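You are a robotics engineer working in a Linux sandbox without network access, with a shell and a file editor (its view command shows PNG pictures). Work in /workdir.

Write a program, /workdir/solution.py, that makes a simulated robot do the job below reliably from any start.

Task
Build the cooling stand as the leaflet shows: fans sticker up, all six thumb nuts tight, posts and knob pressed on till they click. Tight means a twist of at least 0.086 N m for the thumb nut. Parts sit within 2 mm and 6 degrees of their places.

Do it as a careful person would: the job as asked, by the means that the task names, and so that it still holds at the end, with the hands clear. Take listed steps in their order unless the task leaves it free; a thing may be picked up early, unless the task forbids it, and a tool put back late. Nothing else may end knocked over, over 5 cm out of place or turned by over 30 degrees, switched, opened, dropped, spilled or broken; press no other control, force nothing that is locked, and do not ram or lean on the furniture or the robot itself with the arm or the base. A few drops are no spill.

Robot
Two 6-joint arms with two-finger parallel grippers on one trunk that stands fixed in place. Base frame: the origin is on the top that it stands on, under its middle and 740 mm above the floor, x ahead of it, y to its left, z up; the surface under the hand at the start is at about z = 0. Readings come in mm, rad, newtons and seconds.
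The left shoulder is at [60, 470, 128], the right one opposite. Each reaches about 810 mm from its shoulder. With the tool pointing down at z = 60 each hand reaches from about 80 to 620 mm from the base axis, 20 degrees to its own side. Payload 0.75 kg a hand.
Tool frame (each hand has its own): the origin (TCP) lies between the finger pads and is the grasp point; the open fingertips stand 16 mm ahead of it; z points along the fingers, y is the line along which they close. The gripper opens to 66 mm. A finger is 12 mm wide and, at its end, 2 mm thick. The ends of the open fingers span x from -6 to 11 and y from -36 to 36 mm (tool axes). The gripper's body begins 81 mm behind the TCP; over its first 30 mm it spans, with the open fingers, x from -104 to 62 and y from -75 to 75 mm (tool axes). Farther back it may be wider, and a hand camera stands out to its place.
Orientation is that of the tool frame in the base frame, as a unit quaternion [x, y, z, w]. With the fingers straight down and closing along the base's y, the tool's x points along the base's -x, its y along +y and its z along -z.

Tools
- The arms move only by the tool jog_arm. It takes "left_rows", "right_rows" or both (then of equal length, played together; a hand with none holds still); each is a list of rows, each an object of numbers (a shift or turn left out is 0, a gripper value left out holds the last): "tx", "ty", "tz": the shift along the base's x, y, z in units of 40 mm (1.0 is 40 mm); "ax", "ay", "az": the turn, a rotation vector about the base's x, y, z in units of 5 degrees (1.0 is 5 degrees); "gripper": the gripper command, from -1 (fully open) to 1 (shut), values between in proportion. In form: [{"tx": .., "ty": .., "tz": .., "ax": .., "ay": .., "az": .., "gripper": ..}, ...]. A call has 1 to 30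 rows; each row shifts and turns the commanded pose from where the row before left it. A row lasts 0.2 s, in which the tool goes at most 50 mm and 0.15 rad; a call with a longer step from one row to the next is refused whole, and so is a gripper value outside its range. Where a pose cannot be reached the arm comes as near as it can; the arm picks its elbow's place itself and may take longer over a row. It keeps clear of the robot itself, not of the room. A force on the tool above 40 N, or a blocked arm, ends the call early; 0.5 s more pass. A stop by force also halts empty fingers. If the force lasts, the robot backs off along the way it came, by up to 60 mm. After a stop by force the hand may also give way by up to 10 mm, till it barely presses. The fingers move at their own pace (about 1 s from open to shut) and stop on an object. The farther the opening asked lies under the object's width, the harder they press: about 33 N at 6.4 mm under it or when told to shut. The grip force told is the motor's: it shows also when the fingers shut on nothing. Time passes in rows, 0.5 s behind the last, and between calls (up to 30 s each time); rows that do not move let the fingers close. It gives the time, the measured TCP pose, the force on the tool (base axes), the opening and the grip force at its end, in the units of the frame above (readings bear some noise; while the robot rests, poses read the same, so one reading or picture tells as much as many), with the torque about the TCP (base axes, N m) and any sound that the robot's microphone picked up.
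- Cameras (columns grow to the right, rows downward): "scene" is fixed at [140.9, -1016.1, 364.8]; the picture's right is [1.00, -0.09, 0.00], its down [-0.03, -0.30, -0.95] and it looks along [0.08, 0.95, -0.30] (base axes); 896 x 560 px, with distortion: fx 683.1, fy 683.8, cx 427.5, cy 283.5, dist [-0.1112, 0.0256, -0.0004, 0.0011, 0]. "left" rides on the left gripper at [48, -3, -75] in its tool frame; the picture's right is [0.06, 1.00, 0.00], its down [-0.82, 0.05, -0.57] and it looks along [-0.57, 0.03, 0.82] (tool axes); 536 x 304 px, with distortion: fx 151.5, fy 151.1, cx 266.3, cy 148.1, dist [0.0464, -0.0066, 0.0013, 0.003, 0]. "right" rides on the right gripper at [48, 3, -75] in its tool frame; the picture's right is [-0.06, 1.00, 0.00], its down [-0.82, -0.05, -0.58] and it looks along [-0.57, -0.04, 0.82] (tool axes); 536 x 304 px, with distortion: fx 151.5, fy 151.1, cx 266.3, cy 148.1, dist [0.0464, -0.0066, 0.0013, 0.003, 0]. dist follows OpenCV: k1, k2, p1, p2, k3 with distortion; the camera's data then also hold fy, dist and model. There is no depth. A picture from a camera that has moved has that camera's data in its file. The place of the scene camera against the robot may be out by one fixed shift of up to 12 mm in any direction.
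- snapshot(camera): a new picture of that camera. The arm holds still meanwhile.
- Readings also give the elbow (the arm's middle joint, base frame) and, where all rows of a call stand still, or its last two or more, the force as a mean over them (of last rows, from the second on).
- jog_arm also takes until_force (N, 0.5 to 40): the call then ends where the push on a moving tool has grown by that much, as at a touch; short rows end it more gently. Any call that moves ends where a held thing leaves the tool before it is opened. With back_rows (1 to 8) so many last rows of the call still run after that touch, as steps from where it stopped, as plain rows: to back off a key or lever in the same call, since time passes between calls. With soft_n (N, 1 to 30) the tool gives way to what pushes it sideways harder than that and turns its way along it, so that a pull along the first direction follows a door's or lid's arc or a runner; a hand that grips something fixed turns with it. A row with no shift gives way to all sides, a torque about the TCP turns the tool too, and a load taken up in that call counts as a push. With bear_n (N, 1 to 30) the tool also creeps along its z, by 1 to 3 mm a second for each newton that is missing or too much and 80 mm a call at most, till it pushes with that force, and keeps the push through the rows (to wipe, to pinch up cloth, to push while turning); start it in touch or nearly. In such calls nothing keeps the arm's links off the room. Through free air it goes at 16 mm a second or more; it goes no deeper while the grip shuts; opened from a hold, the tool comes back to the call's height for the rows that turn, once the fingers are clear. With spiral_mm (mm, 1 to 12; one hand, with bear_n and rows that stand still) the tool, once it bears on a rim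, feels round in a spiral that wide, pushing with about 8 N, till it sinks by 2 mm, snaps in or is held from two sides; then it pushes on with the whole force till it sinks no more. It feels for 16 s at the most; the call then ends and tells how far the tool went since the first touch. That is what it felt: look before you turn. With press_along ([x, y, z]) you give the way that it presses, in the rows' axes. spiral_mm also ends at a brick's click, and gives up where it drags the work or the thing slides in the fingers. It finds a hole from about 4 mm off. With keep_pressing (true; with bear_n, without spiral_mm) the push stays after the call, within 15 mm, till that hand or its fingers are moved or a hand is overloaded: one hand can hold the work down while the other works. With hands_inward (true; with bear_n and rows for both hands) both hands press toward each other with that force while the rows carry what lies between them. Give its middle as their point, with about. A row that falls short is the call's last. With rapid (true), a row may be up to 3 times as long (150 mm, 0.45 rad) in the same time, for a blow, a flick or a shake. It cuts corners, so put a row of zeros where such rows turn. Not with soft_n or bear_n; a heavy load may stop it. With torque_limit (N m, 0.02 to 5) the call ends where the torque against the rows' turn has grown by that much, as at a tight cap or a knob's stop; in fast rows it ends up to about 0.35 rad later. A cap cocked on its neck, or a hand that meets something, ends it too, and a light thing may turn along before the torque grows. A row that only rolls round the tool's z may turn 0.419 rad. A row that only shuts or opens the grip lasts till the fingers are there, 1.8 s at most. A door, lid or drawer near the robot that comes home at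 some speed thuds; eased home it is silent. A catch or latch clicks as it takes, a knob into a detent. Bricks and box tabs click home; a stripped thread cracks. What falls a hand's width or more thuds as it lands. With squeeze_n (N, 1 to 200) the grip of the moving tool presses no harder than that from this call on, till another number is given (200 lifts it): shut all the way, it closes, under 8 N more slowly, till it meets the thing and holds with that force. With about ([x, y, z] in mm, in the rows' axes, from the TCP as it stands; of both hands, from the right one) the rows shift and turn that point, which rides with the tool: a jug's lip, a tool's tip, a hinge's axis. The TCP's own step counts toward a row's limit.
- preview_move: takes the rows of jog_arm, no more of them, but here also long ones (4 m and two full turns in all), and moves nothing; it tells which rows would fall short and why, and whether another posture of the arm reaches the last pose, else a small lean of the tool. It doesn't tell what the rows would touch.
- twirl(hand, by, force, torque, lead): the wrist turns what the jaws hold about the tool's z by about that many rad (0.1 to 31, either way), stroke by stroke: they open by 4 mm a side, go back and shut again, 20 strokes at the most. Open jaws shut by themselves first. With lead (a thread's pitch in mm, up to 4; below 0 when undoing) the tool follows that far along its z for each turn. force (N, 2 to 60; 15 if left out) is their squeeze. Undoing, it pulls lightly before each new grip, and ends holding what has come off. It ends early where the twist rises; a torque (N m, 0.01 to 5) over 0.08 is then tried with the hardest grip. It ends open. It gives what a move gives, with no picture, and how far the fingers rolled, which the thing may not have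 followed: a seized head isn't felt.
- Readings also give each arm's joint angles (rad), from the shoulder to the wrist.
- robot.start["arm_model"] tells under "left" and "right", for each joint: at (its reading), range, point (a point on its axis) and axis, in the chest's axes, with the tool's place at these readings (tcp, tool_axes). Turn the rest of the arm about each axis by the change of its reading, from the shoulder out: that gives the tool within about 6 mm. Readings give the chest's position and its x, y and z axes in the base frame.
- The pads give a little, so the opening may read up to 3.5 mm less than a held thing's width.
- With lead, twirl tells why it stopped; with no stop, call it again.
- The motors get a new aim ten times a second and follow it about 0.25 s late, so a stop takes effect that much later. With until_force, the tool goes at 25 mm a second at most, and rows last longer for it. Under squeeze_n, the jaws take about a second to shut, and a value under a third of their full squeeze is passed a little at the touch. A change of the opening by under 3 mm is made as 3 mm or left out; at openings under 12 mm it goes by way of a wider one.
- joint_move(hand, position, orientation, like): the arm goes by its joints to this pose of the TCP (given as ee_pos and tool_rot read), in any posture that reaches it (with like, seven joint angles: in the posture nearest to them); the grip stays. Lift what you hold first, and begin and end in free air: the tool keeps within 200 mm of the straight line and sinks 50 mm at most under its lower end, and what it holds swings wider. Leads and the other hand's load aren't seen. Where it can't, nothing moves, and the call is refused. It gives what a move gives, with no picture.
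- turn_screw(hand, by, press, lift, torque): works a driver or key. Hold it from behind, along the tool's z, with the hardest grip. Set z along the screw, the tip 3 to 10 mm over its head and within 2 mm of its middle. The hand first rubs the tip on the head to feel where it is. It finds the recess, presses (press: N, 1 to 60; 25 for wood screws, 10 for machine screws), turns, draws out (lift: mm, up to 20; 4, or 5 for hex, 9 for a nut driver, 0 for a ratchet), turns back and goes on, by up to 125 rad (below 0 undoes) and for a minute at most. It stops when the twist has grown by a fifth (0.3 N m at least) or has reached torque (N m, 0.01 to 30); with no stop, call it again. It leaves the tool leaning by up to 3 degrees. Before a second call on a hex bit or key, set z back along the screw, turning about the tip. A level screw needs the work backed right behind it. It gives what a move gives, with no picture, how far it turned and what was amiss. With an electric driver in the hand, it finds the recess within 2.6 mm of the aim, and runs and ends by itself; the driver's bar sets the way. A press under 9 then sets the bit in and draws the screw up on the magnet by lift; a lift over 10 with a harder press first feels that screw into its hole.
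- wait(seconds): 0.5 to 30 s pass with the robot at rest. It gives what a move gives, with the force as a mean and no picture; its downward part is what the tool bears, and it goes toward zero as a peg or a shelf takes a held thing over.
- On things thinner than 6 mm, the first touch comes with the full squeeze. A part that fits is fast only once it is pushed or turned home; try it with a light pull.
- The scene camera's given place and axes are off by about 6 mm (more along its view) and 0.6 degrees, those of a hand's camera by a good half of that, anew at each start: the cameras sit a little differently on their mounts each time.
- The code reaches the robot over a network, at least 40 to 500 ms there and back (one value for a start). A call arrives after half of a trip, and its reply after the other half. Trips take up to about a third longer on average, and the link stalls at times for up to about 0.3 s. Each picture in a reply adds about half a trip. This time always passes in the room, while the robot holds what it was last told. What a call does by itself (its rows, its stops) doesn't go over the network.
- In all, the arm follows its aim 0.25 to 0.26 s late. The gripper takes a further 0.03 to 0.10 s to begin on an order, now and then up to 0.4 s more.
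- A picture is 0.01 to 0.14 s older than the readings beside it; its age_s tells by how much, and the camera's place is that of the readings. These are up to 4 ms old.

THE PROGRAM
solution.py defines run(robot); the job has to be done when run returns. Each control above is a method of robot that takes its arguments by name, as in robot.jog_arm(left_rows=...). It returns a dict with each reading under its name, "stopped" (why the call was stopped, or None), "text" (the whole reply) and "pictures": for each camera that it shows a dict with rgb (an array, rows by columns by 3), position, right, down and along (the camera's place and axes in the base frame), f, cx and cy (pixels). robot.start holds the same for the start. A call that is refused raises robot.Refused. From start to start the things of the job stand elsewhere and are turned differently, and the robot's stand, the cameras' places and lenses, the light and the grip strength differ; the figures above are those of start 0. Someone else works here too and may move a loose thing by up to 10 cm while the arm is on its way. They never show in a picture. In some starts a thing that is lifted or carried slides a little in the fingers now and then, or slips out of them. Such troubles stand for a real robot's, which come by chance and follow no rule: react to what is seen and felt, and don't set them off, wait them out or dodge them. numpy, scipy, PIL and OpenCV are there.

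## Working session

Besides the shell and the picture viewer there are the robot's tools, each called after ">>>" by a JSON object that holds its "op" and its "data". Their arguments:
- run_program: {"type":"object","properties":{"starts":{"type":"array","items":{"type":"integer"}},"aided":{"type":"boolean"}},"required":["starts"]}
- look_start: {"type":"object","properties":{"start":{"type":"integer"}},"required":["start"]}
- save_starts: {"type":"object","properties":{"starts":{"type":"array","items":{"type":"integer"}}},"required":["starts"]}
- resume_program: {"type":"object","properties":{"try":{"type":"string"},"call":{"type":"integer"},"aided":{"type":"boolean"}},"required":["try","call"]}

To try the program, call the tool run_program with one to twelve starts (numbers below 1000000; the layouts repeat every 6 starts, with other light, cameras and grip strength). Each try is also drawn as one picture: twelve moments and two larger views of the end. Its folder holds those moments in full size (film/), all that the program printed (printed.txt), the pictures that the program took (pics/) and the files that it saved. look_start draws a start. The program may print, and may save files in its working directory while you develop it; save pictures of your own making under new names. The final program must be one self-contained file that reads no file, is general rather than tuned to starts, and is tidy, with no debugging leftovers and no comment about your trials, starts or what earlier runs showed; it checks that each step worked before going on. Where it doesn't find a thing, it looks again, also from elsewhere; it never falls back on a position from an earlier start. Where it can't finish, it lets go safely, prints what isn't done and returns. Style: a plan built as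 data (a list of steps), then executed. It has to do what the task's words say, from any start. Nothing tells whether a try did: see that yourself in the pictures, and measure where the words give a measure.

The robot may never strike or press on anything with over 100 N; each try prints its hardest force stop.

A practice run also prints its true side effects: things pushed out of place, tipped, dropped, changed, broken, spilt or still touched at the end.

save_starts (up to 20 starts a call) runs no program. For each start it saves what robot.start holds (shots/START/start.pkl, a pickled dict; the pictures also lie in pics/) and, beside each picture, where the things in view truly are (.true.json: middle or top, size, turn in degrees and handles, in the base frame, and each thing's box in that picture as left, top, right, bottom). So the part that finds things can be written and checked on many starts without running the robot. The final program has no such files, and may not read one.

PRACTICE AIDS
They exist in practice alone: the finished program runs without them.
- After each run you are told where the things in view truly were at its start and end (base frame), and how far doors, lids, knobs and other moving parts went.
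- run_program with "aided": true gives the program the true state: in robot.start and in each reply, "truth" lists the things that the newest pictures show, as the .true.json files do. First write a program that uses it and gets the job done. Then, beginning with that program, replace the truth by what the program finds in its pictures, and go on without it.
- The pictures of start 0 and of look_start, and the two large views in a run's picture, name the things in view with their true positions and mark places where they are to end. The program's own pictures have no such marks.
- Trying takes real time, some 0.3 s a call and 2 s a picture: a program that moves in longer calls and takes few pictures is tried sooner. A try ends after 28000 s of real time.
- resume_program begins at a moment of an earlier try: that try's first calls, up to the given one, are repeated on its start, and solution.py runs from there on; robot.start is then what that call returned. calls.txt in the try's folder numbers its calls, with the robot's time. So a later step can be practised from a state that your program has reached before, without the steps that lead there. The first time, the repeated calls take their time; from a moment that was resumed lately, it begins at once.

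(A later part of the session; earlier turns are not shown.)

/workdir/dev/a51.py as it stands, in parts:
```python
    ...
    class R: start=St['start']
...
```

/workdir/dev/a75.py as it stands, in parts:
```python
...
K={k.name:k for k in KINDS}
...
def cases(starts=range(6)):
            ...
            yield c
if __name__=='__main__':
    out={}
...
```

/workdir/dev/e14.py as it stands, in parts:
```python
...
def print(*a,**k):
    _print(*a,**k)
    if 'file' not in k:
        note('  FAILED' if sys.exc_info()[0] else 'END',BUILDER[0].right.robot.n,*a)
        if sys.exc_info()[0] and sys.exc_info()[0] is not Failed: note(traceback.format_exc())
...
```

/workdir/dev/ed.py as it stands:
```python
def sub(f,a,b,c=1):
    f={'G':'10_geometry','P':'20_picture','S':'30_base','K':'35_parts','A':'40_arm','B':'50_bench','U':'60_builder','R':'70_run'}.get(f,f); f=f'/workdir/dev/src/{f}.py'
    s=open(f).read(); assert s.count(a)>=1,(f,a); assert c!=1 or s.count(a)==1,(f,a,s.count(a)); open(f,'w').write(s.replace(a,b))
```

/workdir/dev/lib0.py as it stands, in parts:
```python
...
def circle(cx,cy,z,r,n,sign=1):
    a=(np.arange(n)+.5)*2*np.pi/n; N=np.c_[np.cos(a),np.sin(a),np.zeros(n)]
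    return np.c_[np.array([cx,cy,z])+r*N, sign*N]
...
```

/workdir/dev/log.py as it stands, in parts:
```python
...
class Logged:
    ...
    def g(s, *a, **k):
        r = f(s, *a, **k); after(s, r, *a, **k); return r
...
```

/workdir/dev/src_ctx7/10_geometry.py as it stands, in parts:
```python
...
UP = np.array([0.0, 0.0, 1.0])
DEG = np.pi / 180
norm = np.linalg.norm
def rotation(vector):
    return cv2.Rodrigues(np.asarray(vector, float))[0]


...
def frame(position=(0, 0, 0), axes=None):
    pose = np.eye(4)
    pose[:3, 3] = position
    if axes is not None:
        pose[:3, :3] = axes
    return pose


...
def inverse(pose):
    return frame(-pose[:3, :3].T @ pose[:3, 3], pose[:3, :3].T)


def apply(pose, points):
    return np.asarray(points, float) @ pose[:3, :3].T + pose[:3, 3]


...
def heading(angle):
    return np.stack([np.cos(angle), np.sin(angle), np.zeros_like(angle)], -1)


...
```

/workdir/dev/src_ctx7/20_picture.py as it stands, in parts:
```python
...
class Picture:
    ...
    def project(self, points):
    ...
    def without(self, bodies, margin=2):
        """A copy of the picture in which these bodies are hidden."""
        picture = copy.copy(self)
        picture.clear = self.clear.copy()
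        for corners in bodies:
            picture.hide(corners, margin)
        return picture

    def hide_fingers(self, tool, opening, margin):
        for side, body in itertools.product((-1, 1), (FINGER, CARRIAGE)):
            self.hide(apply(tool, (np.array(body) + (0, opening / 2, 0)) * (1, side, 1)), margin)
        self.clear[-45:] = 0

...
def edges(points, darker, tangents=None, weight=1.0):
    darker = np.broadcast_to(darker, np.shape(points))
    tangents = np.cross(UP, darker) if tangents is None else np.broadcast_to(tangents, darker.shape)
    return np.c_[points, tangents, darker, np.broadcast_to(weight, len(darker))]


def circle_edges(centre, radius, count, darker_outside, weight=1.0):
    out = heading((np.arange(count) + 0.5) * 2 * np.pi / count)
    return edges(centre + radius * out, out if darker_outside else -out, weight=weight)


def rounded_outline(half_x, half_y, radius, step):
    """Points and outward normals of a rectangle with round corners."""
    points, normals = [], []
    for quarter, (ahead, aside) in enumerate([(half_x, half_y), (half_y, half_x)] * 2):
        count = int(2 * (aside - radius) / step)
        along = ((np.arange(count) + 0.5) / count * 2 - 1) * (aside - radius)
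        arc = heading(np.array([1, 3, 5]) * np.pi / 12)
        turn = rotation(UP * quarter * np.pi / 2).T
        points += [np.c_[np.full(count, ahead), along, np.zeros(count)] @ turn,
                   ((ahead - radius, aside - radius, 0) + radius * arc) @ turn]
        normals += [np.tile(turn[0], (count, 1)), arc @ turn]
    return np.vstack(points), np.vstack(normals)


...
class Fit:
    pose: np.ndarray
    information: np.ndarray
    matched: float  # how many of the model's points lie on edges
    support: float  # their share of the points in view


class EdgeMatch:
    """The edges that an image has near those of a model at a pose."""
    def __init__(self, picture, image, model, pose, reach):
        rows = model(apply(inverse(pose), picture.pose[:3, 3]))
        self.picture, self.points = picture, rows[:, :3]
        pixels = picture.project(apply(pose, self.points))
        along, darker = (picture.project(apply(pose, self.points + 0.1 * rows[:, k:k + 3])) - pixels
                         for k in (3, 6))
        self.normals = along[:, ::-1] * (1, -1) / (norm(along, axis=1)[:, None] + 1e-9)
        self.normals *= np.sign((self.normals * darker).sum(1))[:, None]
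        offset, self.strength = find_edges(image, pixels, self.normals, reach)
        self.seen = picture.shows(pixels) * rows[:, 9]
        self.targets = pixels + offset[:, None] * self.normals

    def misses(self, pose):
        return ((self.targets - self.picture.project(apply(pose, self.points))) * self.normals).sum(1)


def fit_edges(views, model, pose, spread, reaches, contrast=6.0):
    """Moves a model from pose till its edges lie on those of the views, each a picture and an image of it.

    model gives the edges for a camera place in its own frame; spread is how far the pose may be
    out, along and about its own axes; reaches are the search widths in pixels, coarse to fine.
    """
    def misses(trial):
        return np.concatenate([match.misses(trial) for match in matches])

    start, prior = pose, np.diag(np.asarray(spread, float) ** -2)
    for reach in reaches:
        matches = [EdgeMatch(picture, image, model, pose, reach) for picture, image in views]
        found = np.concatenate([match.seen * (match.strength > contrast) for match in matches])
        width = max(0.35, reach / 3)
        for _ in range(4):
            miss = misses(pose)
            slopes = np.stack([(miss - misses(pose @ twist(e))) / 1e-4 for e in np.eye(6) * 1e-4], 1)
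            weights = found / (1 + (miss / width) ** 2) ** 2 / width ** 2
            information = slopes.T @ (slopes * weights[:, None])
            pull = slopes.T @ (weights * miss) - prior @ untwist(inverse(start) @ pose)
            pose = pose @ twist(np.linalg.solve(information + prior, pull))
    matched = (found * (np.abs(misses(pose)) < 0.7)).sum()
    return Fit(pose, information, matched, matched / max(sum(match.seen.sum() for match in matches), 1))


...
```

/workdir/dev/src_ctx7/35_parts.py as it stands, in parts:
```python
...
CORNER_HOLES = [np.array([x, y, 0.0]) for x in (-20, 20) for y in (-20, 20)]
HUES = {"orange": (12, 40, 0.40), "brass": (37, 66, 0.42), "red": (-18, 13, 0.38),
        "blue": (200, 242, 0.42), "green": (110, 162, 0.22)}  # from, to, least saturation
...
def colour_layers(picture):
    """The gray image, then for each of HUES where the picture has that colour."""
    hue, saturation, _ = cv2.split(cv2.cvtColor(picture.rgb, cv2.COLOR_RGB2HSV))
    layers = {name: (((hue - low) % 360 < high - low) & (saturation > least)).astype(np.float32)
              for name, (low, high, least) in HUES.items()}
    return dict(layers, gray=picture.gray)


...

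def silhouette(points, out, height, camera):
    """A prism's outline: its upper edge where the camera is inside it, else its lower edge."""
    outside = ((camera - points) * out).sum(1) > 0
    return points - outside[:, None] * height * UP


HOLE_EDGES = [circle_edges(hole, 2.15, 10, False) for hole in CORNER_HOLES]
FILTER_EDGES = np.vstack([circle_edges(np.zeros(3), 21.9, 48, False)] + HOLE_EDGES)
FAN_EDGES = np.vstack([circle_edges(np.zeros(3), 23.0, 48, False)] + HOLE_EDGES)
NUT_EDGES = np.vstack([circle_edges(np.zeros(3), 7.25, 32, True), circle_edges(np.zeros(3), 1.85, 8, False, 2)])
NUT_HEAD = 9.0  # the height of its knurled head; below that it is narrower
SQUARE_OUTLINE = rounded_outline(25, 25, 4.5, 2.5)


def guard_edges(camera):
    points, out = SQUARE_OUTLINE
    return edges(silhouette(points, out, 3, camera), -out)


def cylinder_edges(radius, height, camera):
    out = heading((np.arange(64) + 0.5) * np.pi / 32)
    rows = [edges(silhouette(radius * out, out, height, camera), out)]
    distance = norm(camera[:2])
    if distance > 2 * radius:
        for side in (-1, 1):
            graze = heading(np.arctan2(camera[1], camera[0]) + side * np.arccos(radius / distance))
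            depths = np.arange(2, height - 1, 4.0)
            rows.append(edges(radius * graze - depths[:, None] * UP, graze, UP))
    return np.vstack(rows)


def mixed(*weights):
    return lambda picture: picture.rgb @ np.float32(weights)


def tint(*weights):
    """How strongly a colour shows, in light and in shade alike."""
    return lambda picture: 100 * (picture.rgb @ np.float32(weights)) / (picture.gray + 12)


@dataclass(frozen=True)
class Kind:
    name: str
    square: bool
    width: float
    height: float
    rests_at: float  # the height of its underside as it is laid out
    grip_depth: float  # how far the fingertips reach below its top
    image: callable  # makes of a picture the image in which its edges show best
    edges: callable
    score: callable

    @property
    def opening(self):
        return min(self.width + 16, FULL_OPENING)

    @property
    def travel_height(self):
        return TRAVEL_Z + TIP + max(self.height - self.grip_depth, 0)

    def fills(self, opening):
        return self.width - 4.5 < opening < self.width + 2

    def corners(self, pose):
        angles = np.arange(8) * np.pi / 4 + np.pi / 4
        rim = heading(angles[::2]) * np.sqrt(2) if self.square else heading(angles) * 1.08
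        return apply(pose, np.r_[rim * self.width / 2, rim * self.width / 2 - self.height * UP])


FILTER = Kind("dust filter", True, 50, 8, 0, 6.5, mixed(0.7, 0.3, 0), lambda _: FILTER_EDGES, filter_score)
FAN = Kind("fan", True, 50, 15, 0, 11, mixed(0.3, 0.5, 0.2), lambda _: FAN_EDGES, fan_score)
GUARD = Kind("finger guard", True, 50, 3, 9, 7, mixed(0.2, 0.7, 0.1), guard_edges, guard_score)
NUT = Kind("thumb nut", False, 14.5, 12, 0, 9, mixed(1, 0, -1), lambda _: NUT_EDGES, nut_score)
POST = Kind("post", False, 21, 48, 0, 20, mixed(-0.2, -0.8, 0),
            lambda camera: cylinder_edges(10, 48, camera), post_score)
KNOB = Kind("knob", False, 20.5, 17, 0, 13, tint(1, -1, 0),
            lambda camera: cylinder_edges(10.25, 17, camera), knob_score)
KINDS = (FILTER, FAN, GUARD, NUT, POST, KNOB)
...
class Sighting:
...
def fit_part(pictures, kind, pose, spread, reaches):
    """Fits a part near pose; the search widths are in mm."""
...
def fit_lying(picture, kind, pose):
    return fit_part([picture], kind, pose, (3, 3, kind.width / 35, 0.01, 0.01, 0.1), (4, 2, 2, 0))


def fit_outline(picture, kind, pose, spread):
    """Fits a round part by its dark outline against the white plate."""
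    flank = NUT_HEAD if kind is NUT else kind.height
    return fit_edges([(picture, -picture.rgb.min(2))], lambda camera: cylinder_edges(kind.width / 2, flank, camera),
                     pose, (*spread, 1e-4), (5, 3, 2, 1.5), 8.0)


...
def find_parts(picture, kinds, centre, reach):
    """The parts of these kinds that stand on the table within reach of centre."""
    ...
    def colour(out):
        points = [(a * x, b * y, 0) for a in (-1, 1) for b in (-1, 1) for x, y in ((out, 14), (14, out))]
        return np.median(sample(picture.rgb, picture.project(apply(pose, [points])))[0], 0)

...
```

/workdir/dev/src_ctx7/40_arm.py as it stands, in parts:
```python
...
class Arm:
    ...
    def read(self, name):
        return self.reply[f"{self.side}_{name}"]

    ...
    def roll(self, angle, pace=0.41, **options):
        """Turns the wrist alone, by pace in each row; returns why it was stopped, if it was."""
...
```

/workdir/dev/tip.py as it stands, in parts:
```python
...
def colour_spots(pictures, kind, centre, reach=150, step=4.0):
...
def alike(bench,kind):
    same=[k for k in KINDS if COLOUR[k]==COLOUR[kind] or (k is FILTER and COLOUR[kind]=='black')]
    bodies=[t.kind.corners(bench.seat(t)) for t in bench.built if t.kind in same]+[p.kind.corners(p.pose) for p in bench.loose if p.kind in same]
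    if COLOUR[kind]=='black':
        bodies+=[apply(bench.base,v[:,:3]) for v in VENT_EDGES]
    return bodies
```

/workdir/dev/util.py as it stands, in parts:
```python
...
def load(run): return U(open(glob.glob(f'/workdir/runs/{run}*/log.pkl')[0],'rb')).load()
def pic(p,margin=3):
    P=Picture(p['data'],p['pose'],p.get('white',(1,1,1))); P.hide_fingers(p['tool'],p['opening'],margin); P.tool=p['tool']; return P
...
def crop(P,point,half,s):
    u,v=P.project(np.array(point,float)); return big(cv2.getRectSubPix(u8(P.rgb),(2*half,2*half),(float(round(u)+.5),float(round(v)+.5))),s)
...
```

View /workdir/v/a.png

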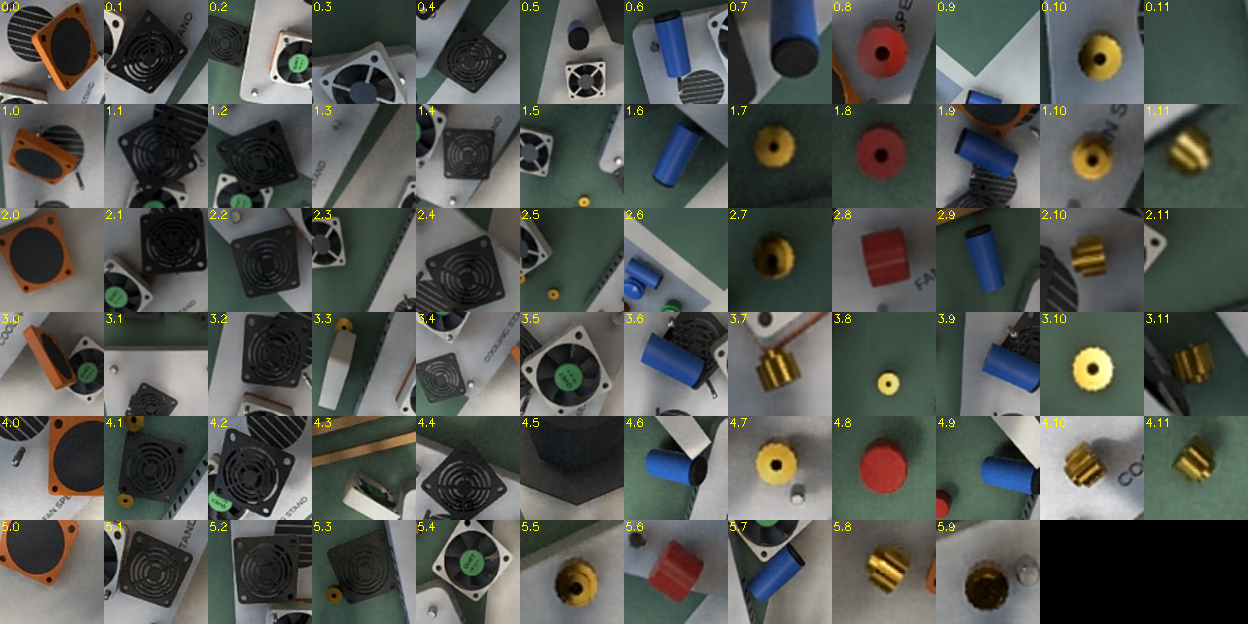

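```bash
cd /workdir/dev; cat > tip2.py <<'E'
def prism_edges(points, out, top, bottom, camera):
    """The edges of a prism that bound its picture, for a bright prism on a dark ground."""
    facing = ((camera - points) * out).sum(1) > 0
    tangents = np.cross(UP, out)
    rows = [edges(points + z * UP, out + way * UP, tangents)[facing != (way * (camera[2] - z) > 0)]
            for z, way in ((top, 1), (bottom, -1))]
    for k in np.flatnonzero(facing != np.roll(facing, 1)):
        heights = np.arange(top - 2, bottom + 1, -4.0)
        rows.append(edges(points[k] + heights[:, None] * UP, out[k], UP))
    return np.vstack(rows)

def cyl(radius, top, bottom, camera, count=64):
    out = heading((np.arange(count) + 0.5) * 2 * np.pi / count)
    return prism_edges(radius * out, out, top, bottom, camera)

def on_face(rows, z, way, camera):
    """Edges on a face at this height, which looks up (1) or down (-1), if the camera sees it well."""
    return (rows + np.eye(10)[2] * z)[:len(rows) * (way * (camera[2] - z) > 0.3 * norm(camera))]

def either_face(rows, height, camera):
    return np.vstack([on_face(rows, 0, 1, camera), on_face(rows, -height, -1, camera)])

def g_filter(camera): return either_face(FILTER_EDGES, 8, camera)
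def g_fan(camera): return np.vstack([either_face(FAN_EDGES, 15, camera), on_face(circle_edges(np.zeros(3), 10.5, 24, True), 0, 1, camera)])
def g_guard(camera): return prism_edges(*SQUARE_OUTLINE, 0, -3, camera) * np.r_[[1] * 6, -1, -1, -1, 1]
COLLAR=4.5
def g_nut(camera):
    collar = cyl(COLLAR, -NUT_HEAD, -12, camera, 20)
    head = cyl(7.25, 0, -NUT_HEAD, camera, 32)
    def clear_of(rows, radius, z):
        p = rows[:, :3]; t = (z - p[:, 2]) / (camera[2] - p[:, 2] + 1e-9)
        return rows[norm((p + t[:, None] * (camera - p))[:, :2], axis=1) > radius]
    return np.vstack([clear_of(head, COLLAR, -12), clear_of(collar, 7.25, -NUT_HEAD), either_face(circle_edges(np.zeros(3), 1.85, 8, False, 2), 12, camera)])
CAP=3.5
def g_post(camera):
    out = heading((np.arange(32) + 0.5) * np.pi / 16)
    band = edges(10 * out - CAP * UP, -UP, np.cross(UP, out))[out @ camera > 0.3 * norm(camera)]
    return np.vstack([cyl(10, 0, -48, camera), band])
def g_knob(camera): return np.vstack([cyl(10.25, 0, -17, camera), on_face(circle_edges(np.zeros(3), 3, 12, False, 2), -17, -1, camera)])
GEN={FILTER:(FILTER.image,g_filter),FAN:(FAN.image,g_fan),GUARD:(GUARD.image,g_guard),NUT:(NUT.image,g_nut),POST:(POST.image,g_post),KNOB:(mixed(1,-1,0),g_knob)}
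def fit_any(pictures,kind,pose,spread,reaches):
    image,model=GEN[kind]; spread=np.array(spread,float)
    if not kind.square: spread[5]=1e-4
    scale = np.mean([picture.focal[0] / norm((pose - picture.pose)[:3, 3]) for picture in pictures])
    half=frame(kind.height/2*UP)
    def centred(camera): return model(camera-kind.height/2*UP)+np.eye(10)[2]*kind.height/2
    views=[(p,image(p)) for p in pictures if len(model(apply(inverse(pose),p.pose[:3,3])))]
    if not views: return Fit(pose,0,0,0)
    fit=fit_edges(views,centred,pose@inverse(half),spread,np.maximum(scale*np.array(reaches),1.5),4.0); fit.pose=fit.pose@half
    return fit
def attitudes(kind):
    tilts=(0,30,55,80) if kind in(FILTER,GUARD) else (0,30,60,90,120,150,180) if kind is FAN else (0,45,90,135,180)
    for t in tilts:
        n=max(1,round(12*np.sin(t*DEG)))
        for a in np.arange(n)*2*np.pi/n:
            for y in ((0,30,60) if kind.square else (0,)):
                yield frame(axes=rotation(UP*a)@rotation((0,t*DEG,0))@rotation(UP*y*DEG))
def worth(fit): return fit.matched*(2-1/max(fit.support,.01))
def find_tipped(pictures,kind,spot):
    fits=[]
    for att in attitudes(kind):
        pose=frame(spot)@att@frame(kind.height/2*UP)
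        try: fits.append(fit_any(pictures,kind,pose,(8,8,8,.3,.3,.3),np.array((9,7,5,3,2,0))*(1 if kind.square or kind is POST else .5)))
        except Exception as e: pass
    return sorted(fits,key=lambda f:-f.matched*f.support)
E
sed -i 's/    darker = np.broadcast_to(darker, np.shape(points))/    darker = np.broadcast_to(darker, np.shape(points))/' src/20_picture.py
cat > a77.py <<'E'
from a75 import *
import time
from multiprocessing import Pool
exec(open('tip2.py').read())
USE=(0,1,2,3)
def work(c):
    kind=K[c['kind']]; Ps=[pic(c['C'][k]) for k in USE if c['C'][k]]; t=time.time()
    if len(Ps)<2: return None
    at=c['spots'][0][0]
    sp=colour_spots([P.without(alike(c['B'],kind)) for P in Ps],kind,at[:2],40,2.5)
    if sp: at=sp[0][0]
    F=find_tipped(Ps,kind,at)
    if not F: return None
    f=F[0]; cen=apply(f.pose,(0,0,-kind.height/2)); tilt=np.degrees(np.arccos(np.clip(f.pose[2,2],-1,1)))
    other=[g for g in F if (g.pose[:3,2]@f.pose[:3,2]<.9 if kind not in(FILTER,GUARD) else abs(g.pose[:3,2]@f.pose[:3,2])<.9)]
    ims=[]
    for P in Ps[:2]:
        half=int((max(kind.width,kind.height)*.7+6)*151/norm(P.pose[:3,3]-cen)); u=np.round(P.project(cen)); s=120/(2*half); im=cv2.resize(crop(P,cen,half,3),(120,120),interpolation=cv2.INTER_AREA)
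        rows=GEN[kind][1](apply(inverse(f.pose),P.pose[:3,3]))
        for x in ((P.project(apply(f.pose,rows[:,:3]))-u-.5+half)*s-.5 if len(rows) else []): cv2.circle(im,tuple(np.round(x).astype(int).tolist()),0,(0,255,255),1)
        cv2.putText(im,c['id'],(1,10),0,.36,(255,255,0),1); ims.append(im)
    return f"{c['id']} n{len(Ps)} t{tilt:.0f}/{c['T']['tilt'] if c['T'] else '?'} z{cen[2]:.0f} s{f.support:.2f} m{f.matched:.0f} 2nd {other[0].matched*other[0].support/(f.matched*f.support+1e-9) if other else 0:.2f} off{norm(cen-at):.0f} {time.time()-t:.0f}s",np.hstack(ims)
if __name__=='__main__':
    C=[c for c in cases() if c['spots'] and any(c['kind'].endswith(a) for a in sys.argv[1:])]
    def job(i): return work(C[i])
    with Pool(4) as p: R=[r for r in p.map(job,range(len(C))) if r]
    print('\n'.join(r[0] for r in R)); ims=[r[1] for r in R]; ims+=[0*ims[0]]*(-len(ims)%5)
    cv2.imwrite('/workdir/v/a.png',np.vstack([np.hstack(ims[k:k+5]) for k in range(0,len(ims),5)])[...,::-1])
E
nproc; time python3 a77.py nut knob post
```

```text
2
0.6 n4 t89/? z39 s0.69 m276 2nd 0.79 off2 5s
0.8 n4 t178/? z37 s0.83 m311 2nd 0.82 off2 6s
0.9 n3 t27/? z82 s0.16 m48 2nd 0.75 off7 5s
0.10 n2 t4/? z34 s0.85 m88 2nd 0.76 off2 3s
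0.11 n4 t94/? z6 s0.73 m107 2nd 0.63 off11 6s
1.6 n4 t94/? z12 s0.54 m214 2nd 0.55 off1 7s
1.7 n4 t9/? z6 s0.80 m166 2nd 0.75 off3 6s
1.8 n4 t178/? z9 s0.73 m281 2nd 0.91 off2 5s
1.9 n4 t89/? z39 s0.64 m259 2nd 0.79 off8 7s
1.10 n4 t3/? z32 s0.56 m116 2nd 0.92 off2 6s
2.8 n4 t87/? z39 s0.81 m248 2nd 0.93 off2 5s
2.9 n4 t89/? z11 s0.60 m241 2nd 0.69 off4 7s
2.10 n4 t93/90 z35 s0.66 m133 2nd 0.41 off2 6s
3.6 n4 t88/? z42 s0.59 m238 2nd 0.72 off1 7s
3.7 n2 t94/90 z33 s0.74 m67 2nd 0.39 off3 3s
3.8 n4 t92/? z10 s0.92 m232 2nd 0.84 off1 6s
3.9 n4 t2/? z49 s0.35 m140 2nd 0.85 off7 7s
4.6 n4 t49/? z22 s0.54 m216 2nd 0.72 off3 5s
4.7 n4 t3/0 z34 s0.81 m168 2nd 0.57 off1 6s
4.8 n4 t2/? z8 s0.80 m224 2nd 0.78 off1 6s
4.9 n4 t167/? z16 s0.31 m120 2nd 0.90 off3 6s
4.10 n3 t87/90 z34 s0.77 m105 2nd 0.56 off3 5s
4.11 n3 t92/90 z7 s0.74 m107 2nd 0.60 off1 3s
5.5 n4 t180/? z34 s0.91 m190 2nd 0.57 off4 5s
5.6 n4 t91/? z38 s0.90 m280 2nd 0.85 off1 6s
5.7 n3 t93/? z12 s0.50 m151 2nd 0.85 off2 2s
5.8 n2 t91/? z7 s0.93 m99 2nd 0.31 off2 3s
5.9 n4 t179/? z35 s0.83 m170 2nd 0.62 off2 5s
real	0m41.391s
user	1m17.938s
sys	0m0.604s
```

View /workdir/v/a.png

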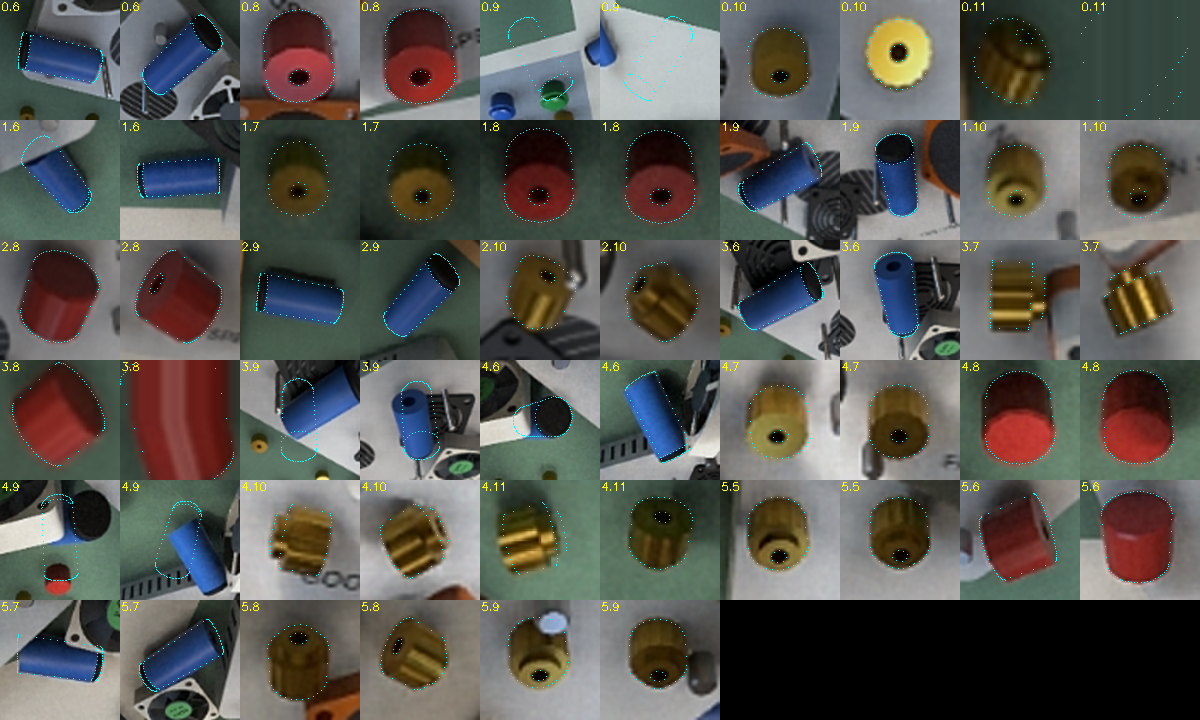

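```bash
cd /workdir/dev; cat > a78.py <<'E'
from a77 import *
C={c['id']:c for c in cases()}; rows=[]
for id in sys.argv[1:]:
    c=C[id]; kind=K[c['kind']]; Ps=[pic(c['C'][k]) for k in USE if c['C'][k]]; at=c['spots'][0][0]
    sp=colour_spots([P.without(alike(c['B'],kind)) for P in Ps],kind,at[:2],40,2.5); at=sp[0][0] if sp else at
    F=find_tipped(Ps,kind,at); f=F[0]; cen=apply(f.pose,(0,0,-kind.height/2)); ims=[]
    print(id,[(round(np.degrees(np.arccos(np.clip(g.pose[2,2],-1,1)))),round(g.support,2),round(g.matched)) for g in F[:8]])
    for P in Ps:
        half=int((max(kind.width,kind.height)*.6+4)*151/norm(P.pose[:3,3]-cen)); u=np.round(P.project(cen)); N=250; s=N/(2*half); im=cv2.resize(crop(P,cen,half,1),(N,N),interpolation=cv2.INTER_CUBIC)
        im=u8(255*(im/255)**.7)
        M=EdgeMatch(P,GEN[kind][0](P),GEN[kind][1],f.pose,1.5); ok=(M.strength>4)&(abs(M.misses(f.pose))<.7)
        for x,o in zip((P.project(apply(f.pose,M.points))-u-.5+half)*s-.5,ok): cv2.circle(im,tuple(np.round(x).astype(int).tolist()),1,(0,255,0) if o else (255,0,255),-1)
        ims.append(im)
    rows.append(np.hstack(ims+[0*ims[0]]*(4-len(ims))))
cv2.imwrite('/workdir/v/a.png',np.vstack(rows)[...,::-1])
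E
python3 a78.py 2.9 0.6 1.10
```

```text
2.9 [(89, np.float64(0.6), 241), (90, np.float64(0.5), 200), (92, np.float64(0.44), 176), (105, np.float64(0.38), 153), (76, np.float64(0.37), 150), (75, np.float64(0.35), 143), (106, np.float64(0.35), 139), (83, np.float64(0.28), 110)]
0.6 [(89, np.float64(0.69), 276), (89, np.float64(0.69), 275), (91, np.float64(0.62), 246), (92, np.float64(0.6), 242), (100, np.float64(0.32), 129), (90, np.float64(0.3), 122), (54, np.float64(0.3), 120), (89, np.float64(0.3), 120)]
1.10 [(3, np.float64(0.56), 116), (175, np.float64(0.54), 110), (41, np.float64(0.48), 94), (84, np.float64(0.49), 90), (34, np.float64(0.46), 91), (128, np.float64(0.46), 91), (86, np.float64(0.45), 90), (150, np.float64(0.42), 90)]
```

View /workdir/v/a.png

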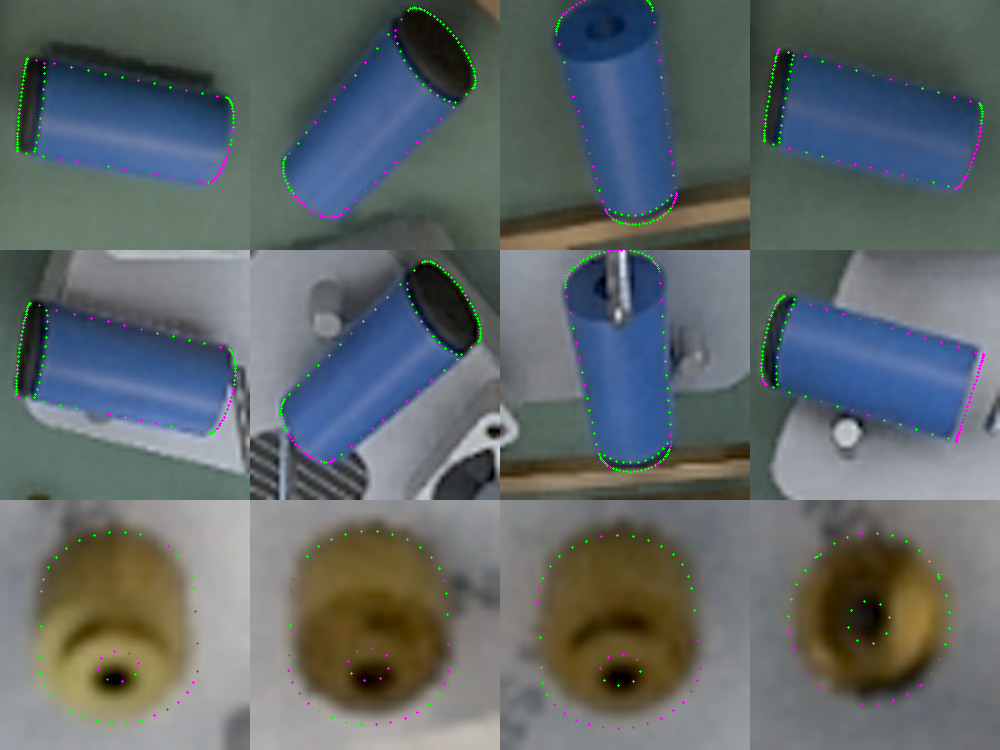

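```bash
cd /workdir/dev; python3 - <<'E'
s=open('tip2.py').read()
s=s.replace("POST:(POST.image,g_post)","POST:(mixed(-0.7,-0.7,0.7),g_post)").replace("CAP * UP, -UP,","CAP * UP, UP,").replace("NUT:(NUT.image,","NUT:(mixed(1,0,-1),")
s=s.replace("    return sorted(fits,key=lambda f:-f.matched*f.support)","""    fits=sorted(fits,key=lambda f:-f.matched*f.support)[:8]
    for f in fits:
        singles=[fit_any([p],kind,f.pose,(1,1,1,.02,.02,.02),(0,0)) for p in pictures]
        f.matched=sum(g.matched for g in singles); f.support=f.matched/max(1,sum(g.matched/max(g.support,1e-3) for g in singles))
    return sorted(fits,key=lambda f:-f.matched*f.support)""")
open('tip2.py','w').write(s)
E
python3 a77.py nut knob post | tr '\n' '|'; echo; python3 a77.py filter guard fan
```

```text
0.6 n4 t90/? z39 s0.71 m285 2nd 0.98 off2 7s|0.8 n4 t178/? z37 s0.90 m340 2nd 0.00 off2 5s|0.9 n3 t89/? z77 s0.27 m54 2nd 0.96 off17 5s|0.10 n2 t4/? z34 s1.00 m104 2nd 0.72 off2 4s|0.11 n4 t94/? z6 s0.73 m107 2nd 0.74 off11 7s|1.6 n4 t94/? z11 s0.68 m271 2nd 0.96 off1 7s|1.7 n4 t9/? z6 s0.80 m167 2nd 0.76 off3 7s|1.8 n4 t178/? z9 s0.79 m304 2nd 0.89 off2 6s|1.9 n4 t91/? z38 s0.70 m281 2nd 0.82 off8 7s|1.10 n4 t3/? z32 s0.61 m127 2nd 0.97 off2 7s|2.8 n4 t87/? z39 s0.87 m268 2nd 0.93 off2 7s|2.9 n4 t92/? z11 s0.72 m290 2nd 0.92 off4 6s|2.10 n4 t93/90 z35 s0.76 m151 2nd 0.37 off2 7s|3.6 n4 t90/? z42 s0.78 m313 2nd 0.81 off2 7s|3.7 n2 t93/90 z31 s0.74 m68 2nd 0.44 off5 3s|3.8 n4 t92/? z10 s0.98 m245 2nd 0.84 off1 6s|3.9 n4 t173/? z49 s0.36 m142 2nd 0.85 off6 7s|4.6 n4 t130/? z22 s0.74 m291 2nd 0.98 off3 7s|4.7 n4 t1/0 z34 s0.94 m196 2nd 0.55 off1 7s|4.8 n4 t0/? z8 s0.97 m273 2nd 0.75 off1 6s|4.9 n4 t129/? z10 s0.28 m110 2nd 0.85 off4 7s|4.10 n3 t87/90 z34 s0.84 m114 2nd 0.52 off3 5s|4.11 n3 t92/90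 z7 s0.74 m108 2nd 0.77 off1 4s|5.5 n4 t180/? z34 s0.98 m204 2nd 0.51 off4 6s|5.6 n4 t91/? z38 s0.92 m287 2nd 0.90 off1 7s|5.7 n3 t96/? z11 s0.55 m165 2nd 0.72 off3 3s|5.8 n2 t91/? z7 s0.93 m99 2nd 0.37 off2 4s|5.9 n4 t179/? z35 s0.92 m193 2nd 0.54 off2 6s|
0.0 n4 t12/42 z28 s0.32 m112 2nd 0.82 off4 10s
0.1 n4 t24/24 z41 s0.90 m273 2nd 0.27 off11 17s
0.2 n4 t1/0 z1 s0.73 m202 2nd 0.00 off6 17s
0.3 n4 t70/168 z17 s0.29 m65 2nd 0.94 off9 13s
0.4 n4 t0/0 z1 s0.75 m229 2nd 0.32 off8 17s
0.5 n3 t59/180 z50 s0.18 m40 2nd 0.87 off10 12s
1.0 n4 t44/44 z48 s0.95 m251 2nd 0.21 off8 11s
1.1 n4 t19/23 z41 s0.43 m130 2nd 0.94 off6 17s
1.2 n4 t19/18 z26 s0.83 m252 2nd 0.25 off9 17s
1.3 n4 t33/180 z90 s0.20 m50 2nd 0.99 off3 16s
1.4 n4 t0/0 z29 s0.91 m278 2nd 0.24 off4 17s
1.5 n4 t1/? z8 s0.91 m397 2nd 0.93 off3 18s
2.0 n3 t0/0 z5 s0.95 m251 2nd 0.11 off10 8s
2.1 n4 t51/44 z53 s0.40 m122 2nd 0.62 off6 16s
2.2 n4 t1/0 z29 s0.94 m287 2nd 0.00 off6 17s
2.3 n4 t0/180 z7 s0.93 m360 2nd 0.91 off11 18s
2.4 n4 t32/0 z18 s0.46 m140 2nd 0.89 off4 16s
2.5 n4 t147/162 z14 s0.31 m94 2nd 0.75 off9 18s
3.0 n4 t30/81 z43 s0.31 m110 2nd 0.96 off2 10s
3.1 n4 t38/0 z85 s0.28 m76 2nd 0.98 off5 17s
3.2 n4 t80/0 z23 s0.42 m128 2nd 0.91 off3 16s
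3.3 n4 t33/90 z16 s0.25 m110 2nd 0.97 off3 17s
3.4 n4 t1/0 z29 s0.99 m287 2nd 0.00 off7 16s
3.5 n3 t67/4 z12 s0.33 m73 2nd 0.97 off6 13s
4.0 n4 t3/180 z26 s0.30 m90 2nd 0.90 off6 10s
4.1 n4 t14/14 z6 s0.84 m256 2nd 0.27 off1 17s
4.2 n4 t53/15 z42 s0.47 m142 2nd 0.99 off3 15s
4.3 n4 t14/90 z24 s0.26 m115 2nd 0.74 off2 16s
4.4 n4 t54/0 z14 s0.46 m139 2nd 0.82 off4 17s
5.0 n4 t0/? z5 s1.00 m352 2nd 0.00 off4 10s
5.1 n4 t1/? z29 s0.81 m245 2nd 0.00 off3 17s
5.2 n4 t10/? z33 s0.83 m252 2nd 0.33 off7 8s
5.3 n4 t1/? z1 s0.80 m244 2nd 0.24 off6 17s
5.4 n3 t101/? z25 s0.24 m79 2nd 0.91 off10 11s
```

View /workdir/v/a.png

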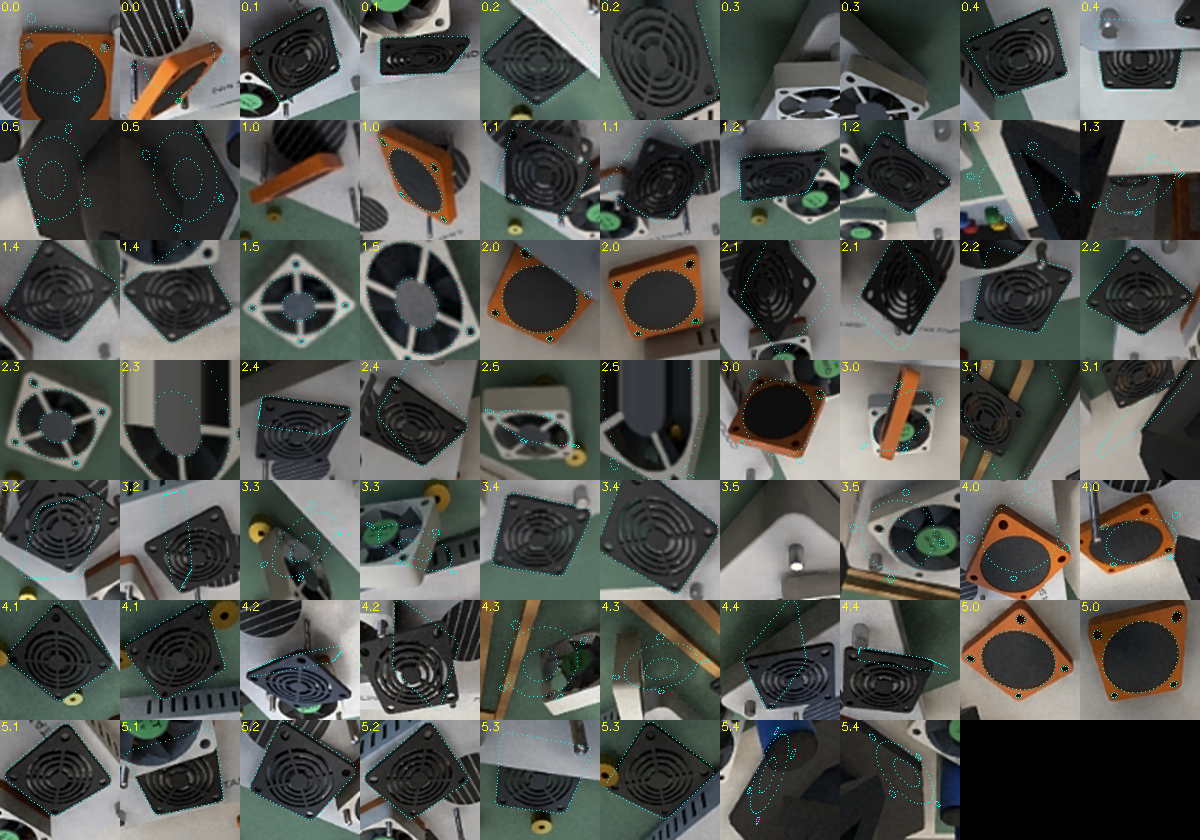

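```bash
cd /workdir/dev; cat > p1.py <<'E'
from ed import sub
# --- pictures
sub('P','''    def hide_fingers(self''','''    def relative_to(self, pose):
        """A copy of the picture for which the frame at pose is the world."""
        picture = copy.copy(self)
        picture.pose = inverse(pose) @ self.pose
        return picture

    def hide_fingers(self''')
sub('P','''def rounded_outline(''','''def prism_edges(points, out, top, bottom, camera):
    """The outline that a bright upright prism shows to a camera on any side of it."""
    facing = ((camera - points) * out).sum(1) > 0
    rows = [edges(points + z * UP, out + way * UP, np.cross(UP, out))[facing != (way * (camera[2] - z) > 0)]
            for z, way in ((top, 1), (bottom, -1))]
    for k in np.flatnonzero(facing != np.roll(facing, 1)):
        rows.append(edges(points[k] + np.arange(top - 2, bottom + 1, -4.0)[:, None] * UP, out[k], UP))
    return np.vstack(rows)


def cylinder_edges(radius, top, bottom, camera, count=64):
    out = heading((np.arange(count) + 0.5) * 2 * np.pi / count)
    return prism_edges(radius * out, out, top, bottom, camera)


def face_edges(rows, depth, camera):
    """These edges on a thing's top (depth 0) or underside, if the camera has a fair view of that."""
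    facing = (-1 if depth else 1) * (camera[2] + depth) > 0.3 * norm(camera)
    return rows[:len(rows) * facing] - depth * np.eye(10)[2]


def rounded_outline(''')
sub('P','''    matched: float  # how many of the model's points lie on edges
    support: float  # their share of the points in view
''','''    seen: float  # how many of the model's points are in view
    matched: float  # how many of them lie on edges

    @property
    def support(self):
        return self.matched / max(self.seen, 1)
''')
sub('P','''    matched = (found * (np.abs(misses(pose)) < 0.7)).sum()
    return Fit(pose, information, matched, matched / max(sum(match.seen.sum() for match in matches), 1))
''','''    return Fit(pose, information, sum(match.seen.sum() for match in matches),
               (found * (np.abs(misses(pose)) < 0.7)).sum())
''')
sub('P','''        rows = model(apply(inverse(pose), picture.pose[:3, 3]))
''','''        rows = model(apply(inverse(pose), picture.pose[:3, 3]))
        if not len(rows):
            rows = circle_edges(np.zeros(3), 1, 2, True, weight=0)
''')
# --- parts
sub('K','''    """The gray image, then for each of HUES where the picture has that colour."""
    hue, saturation, _ = cv2.split''','''    """The gray image, and where the picture is black or has each of HUES."""
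    hue, saturation, value = cv2.split''')
sub('K','''    return dict(layers, gray=picture.gray)
''','''    white = np.percentile(picture.gray, 90)
    black = (value < 0.36 * white) & (value * saturation < 0.08 * white)
    return dict(layers, black=black.astype(np.float32), gray=picture.gray)
''')
s=open('src/35_parts.py').read()
a=s.index('def silhouette('); b=s.index('def mixed(')
s=s[:a]+'''HOLE_EDGES = [circle_edges(hole, 2.15, 10, False) for hole in CORNER_HOLES]
FILTER_EDGES = np.vstack([circle_edges(np.zeros(3), 21.9, 48, False)] + HOLE_EDGES)
FAN_EDGES = np.vstack([circle_edges(np.zeros(3), 23.0, 48, False)] + HOLE_EDGES)
STICKER_EDGES = circle_edges(np.zeros(3), 10.5, 12, True)
THREAD_EDGES = circle_edges(np.zeros(3), 1.85, 8, False, 2)
SOCKET_EDGES = circle_edges(np.zeros(3), 3, 12, False, 2)
NUT_HEAD = 9.0  # the height of its knurled head; below that it has a narrower collar
SQUARE_OUTLINE = rounded_outline(25, 25, 4.5, 2.5)


def filter_edges(camera):
    return np.vstack([face_edges(FILTER_EDGES, depth, camera) for depth in (0, 8)])


def fan_edges(camera):
    return np.vstack([face_edges(FAN_EDGES, depth, camera) for depth in (0, 15)]
                     + [face_edges(STICKER_EDGES, 0, camera)])


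def guard_edges(camera):
    return prism_edges(*SQUARE_OUTLINE, 0, -3, camera)


def nut_edges(camera):
    def clear_of(radius, z, rows):
        """The edges that are not seen against or behind a disc."""
        sight = camera - rows[:, :3]
        return rows[norm(rows[:, :2] + sight[:, :2] * (z - rows[:, 2:3]) / sight[:, 2:], axis=1) > radius]

    return np.vstack([clear_of(4.5, -12, cylinder_edges(7.25, 0, -NUT_HEAD, camera, 32)),
                      clear_of(7.25, -NUT_HEAD, cylinder_edges(4.5, -NUT_HEAD, -12, camera, 20))]
                     + [face_edges(THREAD_EDGES, depth, camera) for depth in (0, 12)])


def post_edges(camera):
    return cylinder_edges(10, 0, -48, camera)


def knob_edges(camera):
    return np.vstack([cylinder_edges(10.25, 0, -17, camera), face_edges(SOCKET_EDGES, 17, camera)])


'''+s[b:]
a=s.index('def tint('); b=s.index('@dataclass(frozen=True)')
s=s[:a]+'''def tint(*weights):
    """How strongly a colour shows, in light and in shade alike."""
    return lambda picture: 100 * (picture.rgb @ np.float32(weights)) / (picture.gray + 40)


'''+s[b:]
s=s.replace('''    image: callable  #''','''    colour: str
    top_colour: str
    image: callable  #''')
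a=s.index('FILTER = Kind('); b=s.index('KINDS = ')
s=s[:a]+'''FILTER = Kind("dust filter", True, 50, 8, 0, 6.5, "orange", "black", mixed(0.7, 0.3, 0), filter_edges, filter_score)
FAN = Kind("fan", True, 50, 15, 0, 11, "black", "green", mixed(0.3, 0.5, 0.2), fan_edges, fan_score)
GUARD = Kind("finger guard", True, 50, 3, 9, 7, "black", "black", mixed(-0.2, -0.7, -0.1), guard_edges, guard_score)
NUT = Kind("thumb nut", False, 14.5, 12, 0, 9, "brass", "brass", mixed(1, 0, -1), nut_edges, nut_score)
POST = Kind("post", False, 21, 48, 0, 20, "blue", "black", mixed(-0.7, -0.7, 0.7), post_edges, post_score)
KNOB = Kind("knob", False, 20.5, 17, 0, 13, "red", "red", tint(1, -1, 0), knob_edges, knob_score)
'''+s[b:]
s=s.replace("cylinder_edges(kind.width / 2, flank, camera),\n                     pose, (*spread","cylinder_edges(kind.width / 2, 0, -flank, camera),\n                     pose, (*spread")
open('src/35_parts.py','w').write(s)
E
python3 p1.py; cat > a79.py <<'E'
# old against new models on the ordinary pictures
from a51 import *
O=types.ModuleType('O'); sys.modules['O']=O
exec(compile('note=lambda *a:None; show=lambda T:0\n'+''.join(open(f).read() for f in sorted(glob.glob('/workdir/dev/src_ctx7/*.py'))),'O','exec'),O.__dict__)
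K={k.name:k for k in KINDS}; KO={k.name:k for k in O.KINDS}; P={t.name:t for t in plan}; R={}
for run in sys.argv[1:]:
    D=load(run)
    for p in D['pics']:
        if p['tag'][:-2] not in K or p['by'] not in('hover','check'): continue
        k,ko=K[p['tag'][:-2]],KO[p['tag'][:-2]]; I=pic(p)
        if p['by']=='check':
            seat=p['base']@frame(P[p['tag']].seat); a=(0.4,0.4,3,0.03,0.03,0.02),(4,3,2,0)
            fo,fn=O.fit_part([I],ko,seat,*a),fit_part([I],k,seat,*a)
        else:
            tip=apply(p['tool'],(0,0,16)); F=O.find_parts(I,[ko],tip[:2],40)
            if not F: continue
            st=min(F,key=lambda f:norm(f.place-tip[:2])).pose@frame((1,-1,0)); fo,fn=O.fit_lying(I,ko,st),fit_lying(I,k,st)
        d=(fn.pose-fo.pose)[:3,3]; R.setdefault((k.name,p['by']),[]).append((fo.support,fn.support,norm(d[:2]),d[2],fn.pose[2,3]-(seat[2,3] if p['by']=='check' else k.height+k.rests_at)))
for k,v in sorted(R.items()):
    v=np.array(v); print(k,len(v),'old',np.percentile(v[:,0],(0,10,50)),'new',np.percentile(v[:,1],(0,10,50)),'dxy',np.percentile(v[:,2],(50,100)),'dz',np.percentile(v[:,3],(0,50,100)),'z',np.percentile(v[:,4],(0,50,100)))
E
python3 a79.py 026_start{61,64,65,66,67,68,69,70,71,74,75}
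```

```text
('dust filter', 'check') 33 old [0.9  0.93 0.95] new [0.9  0.93 0.95] dxy [0. 0.] dz [0. 0. 0.] z [-1.36 -0.6   0.47]
('dust filter', 'hover') 123 old [0.95 0.99 1.  ] new [0.95 0.99 1.  ] dxy [0. 0.] dz [0. 0. 0.] z [-4.13 -1.48  0.69]
('fan', 'check') 33 old [0.93 0.95 0.97] new [0.94 0.95 0.97] dxy [0.02 0.03] dz [-0.12 -0.06  0.01] z [-0.94  0.05  1.15]
('fan', 'hover') 75 old [0.92 0.98 1.  ] new [0.93 0.96 1.  ] dxy [0.02 0.06] dz [-0.12 -0.05  0.11] z [-3.77 -1.07  0.67]
('finger guard', 'check') 33 old [0.88 0.96 0.99] new [0.88 0.96 0.99] dxy [0.   0.02] dz [-0.03 -0.    0.01] z [-2.06 -1.28 -0.11]
('finger guard', 'hover') 65 old [0.7  0.86 0.97] new [0.7  0.86 0.97] dxy [0.   0.02] dz [-0.03  0.    0.03] z [-1.72 -0.18  1.26]
('knob', 'check') 11 old [0.75 0.76 0.81] new [0.75 0.75 0.81] dxy [0.02 0.05] dz [0.1  0.21 0.35] z [-1.86 -0.39  1.57]
('knob', 'hover') 22 old [0.64 0.77 0.92] new [0.67 0.78 0.91] dxy [0.07 0.11] dz [-0.07  0.05  0.17] z [-0.51 -0.03  0.58]
('post', 'check') 44 old [0.84 0.9  0.94] new [0.84 0.9  0.95] dxy [0.03 0.17] dz [-0.1   0.05  0.53] z [-1.07  0.14  2.82]
('post', 'hover') 86 old [0.65 0.76 0.88] new [0.78 0.88 0.95] dxy [0.07 0.17] dz [-0.1   0.11  0.3 ] z [-0.09  0.62  1.24]
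('thumb nut', 'check') 66 old [0.79 0.92 1.  ] new [0.54 0.67 0.77] dxy [0.19 0.78] dz [-0.86 -0.33  1.48] z [-9.08 -1.29  1.21]
('thumb nut', 'hover') 130 old [0.71 0.83 0.92] new [0.44 0.58 0.69] dxy [0.11 1.23] dz [-0.21 -0.03  0.13] z [-0.31 -0.1   0.12]
```

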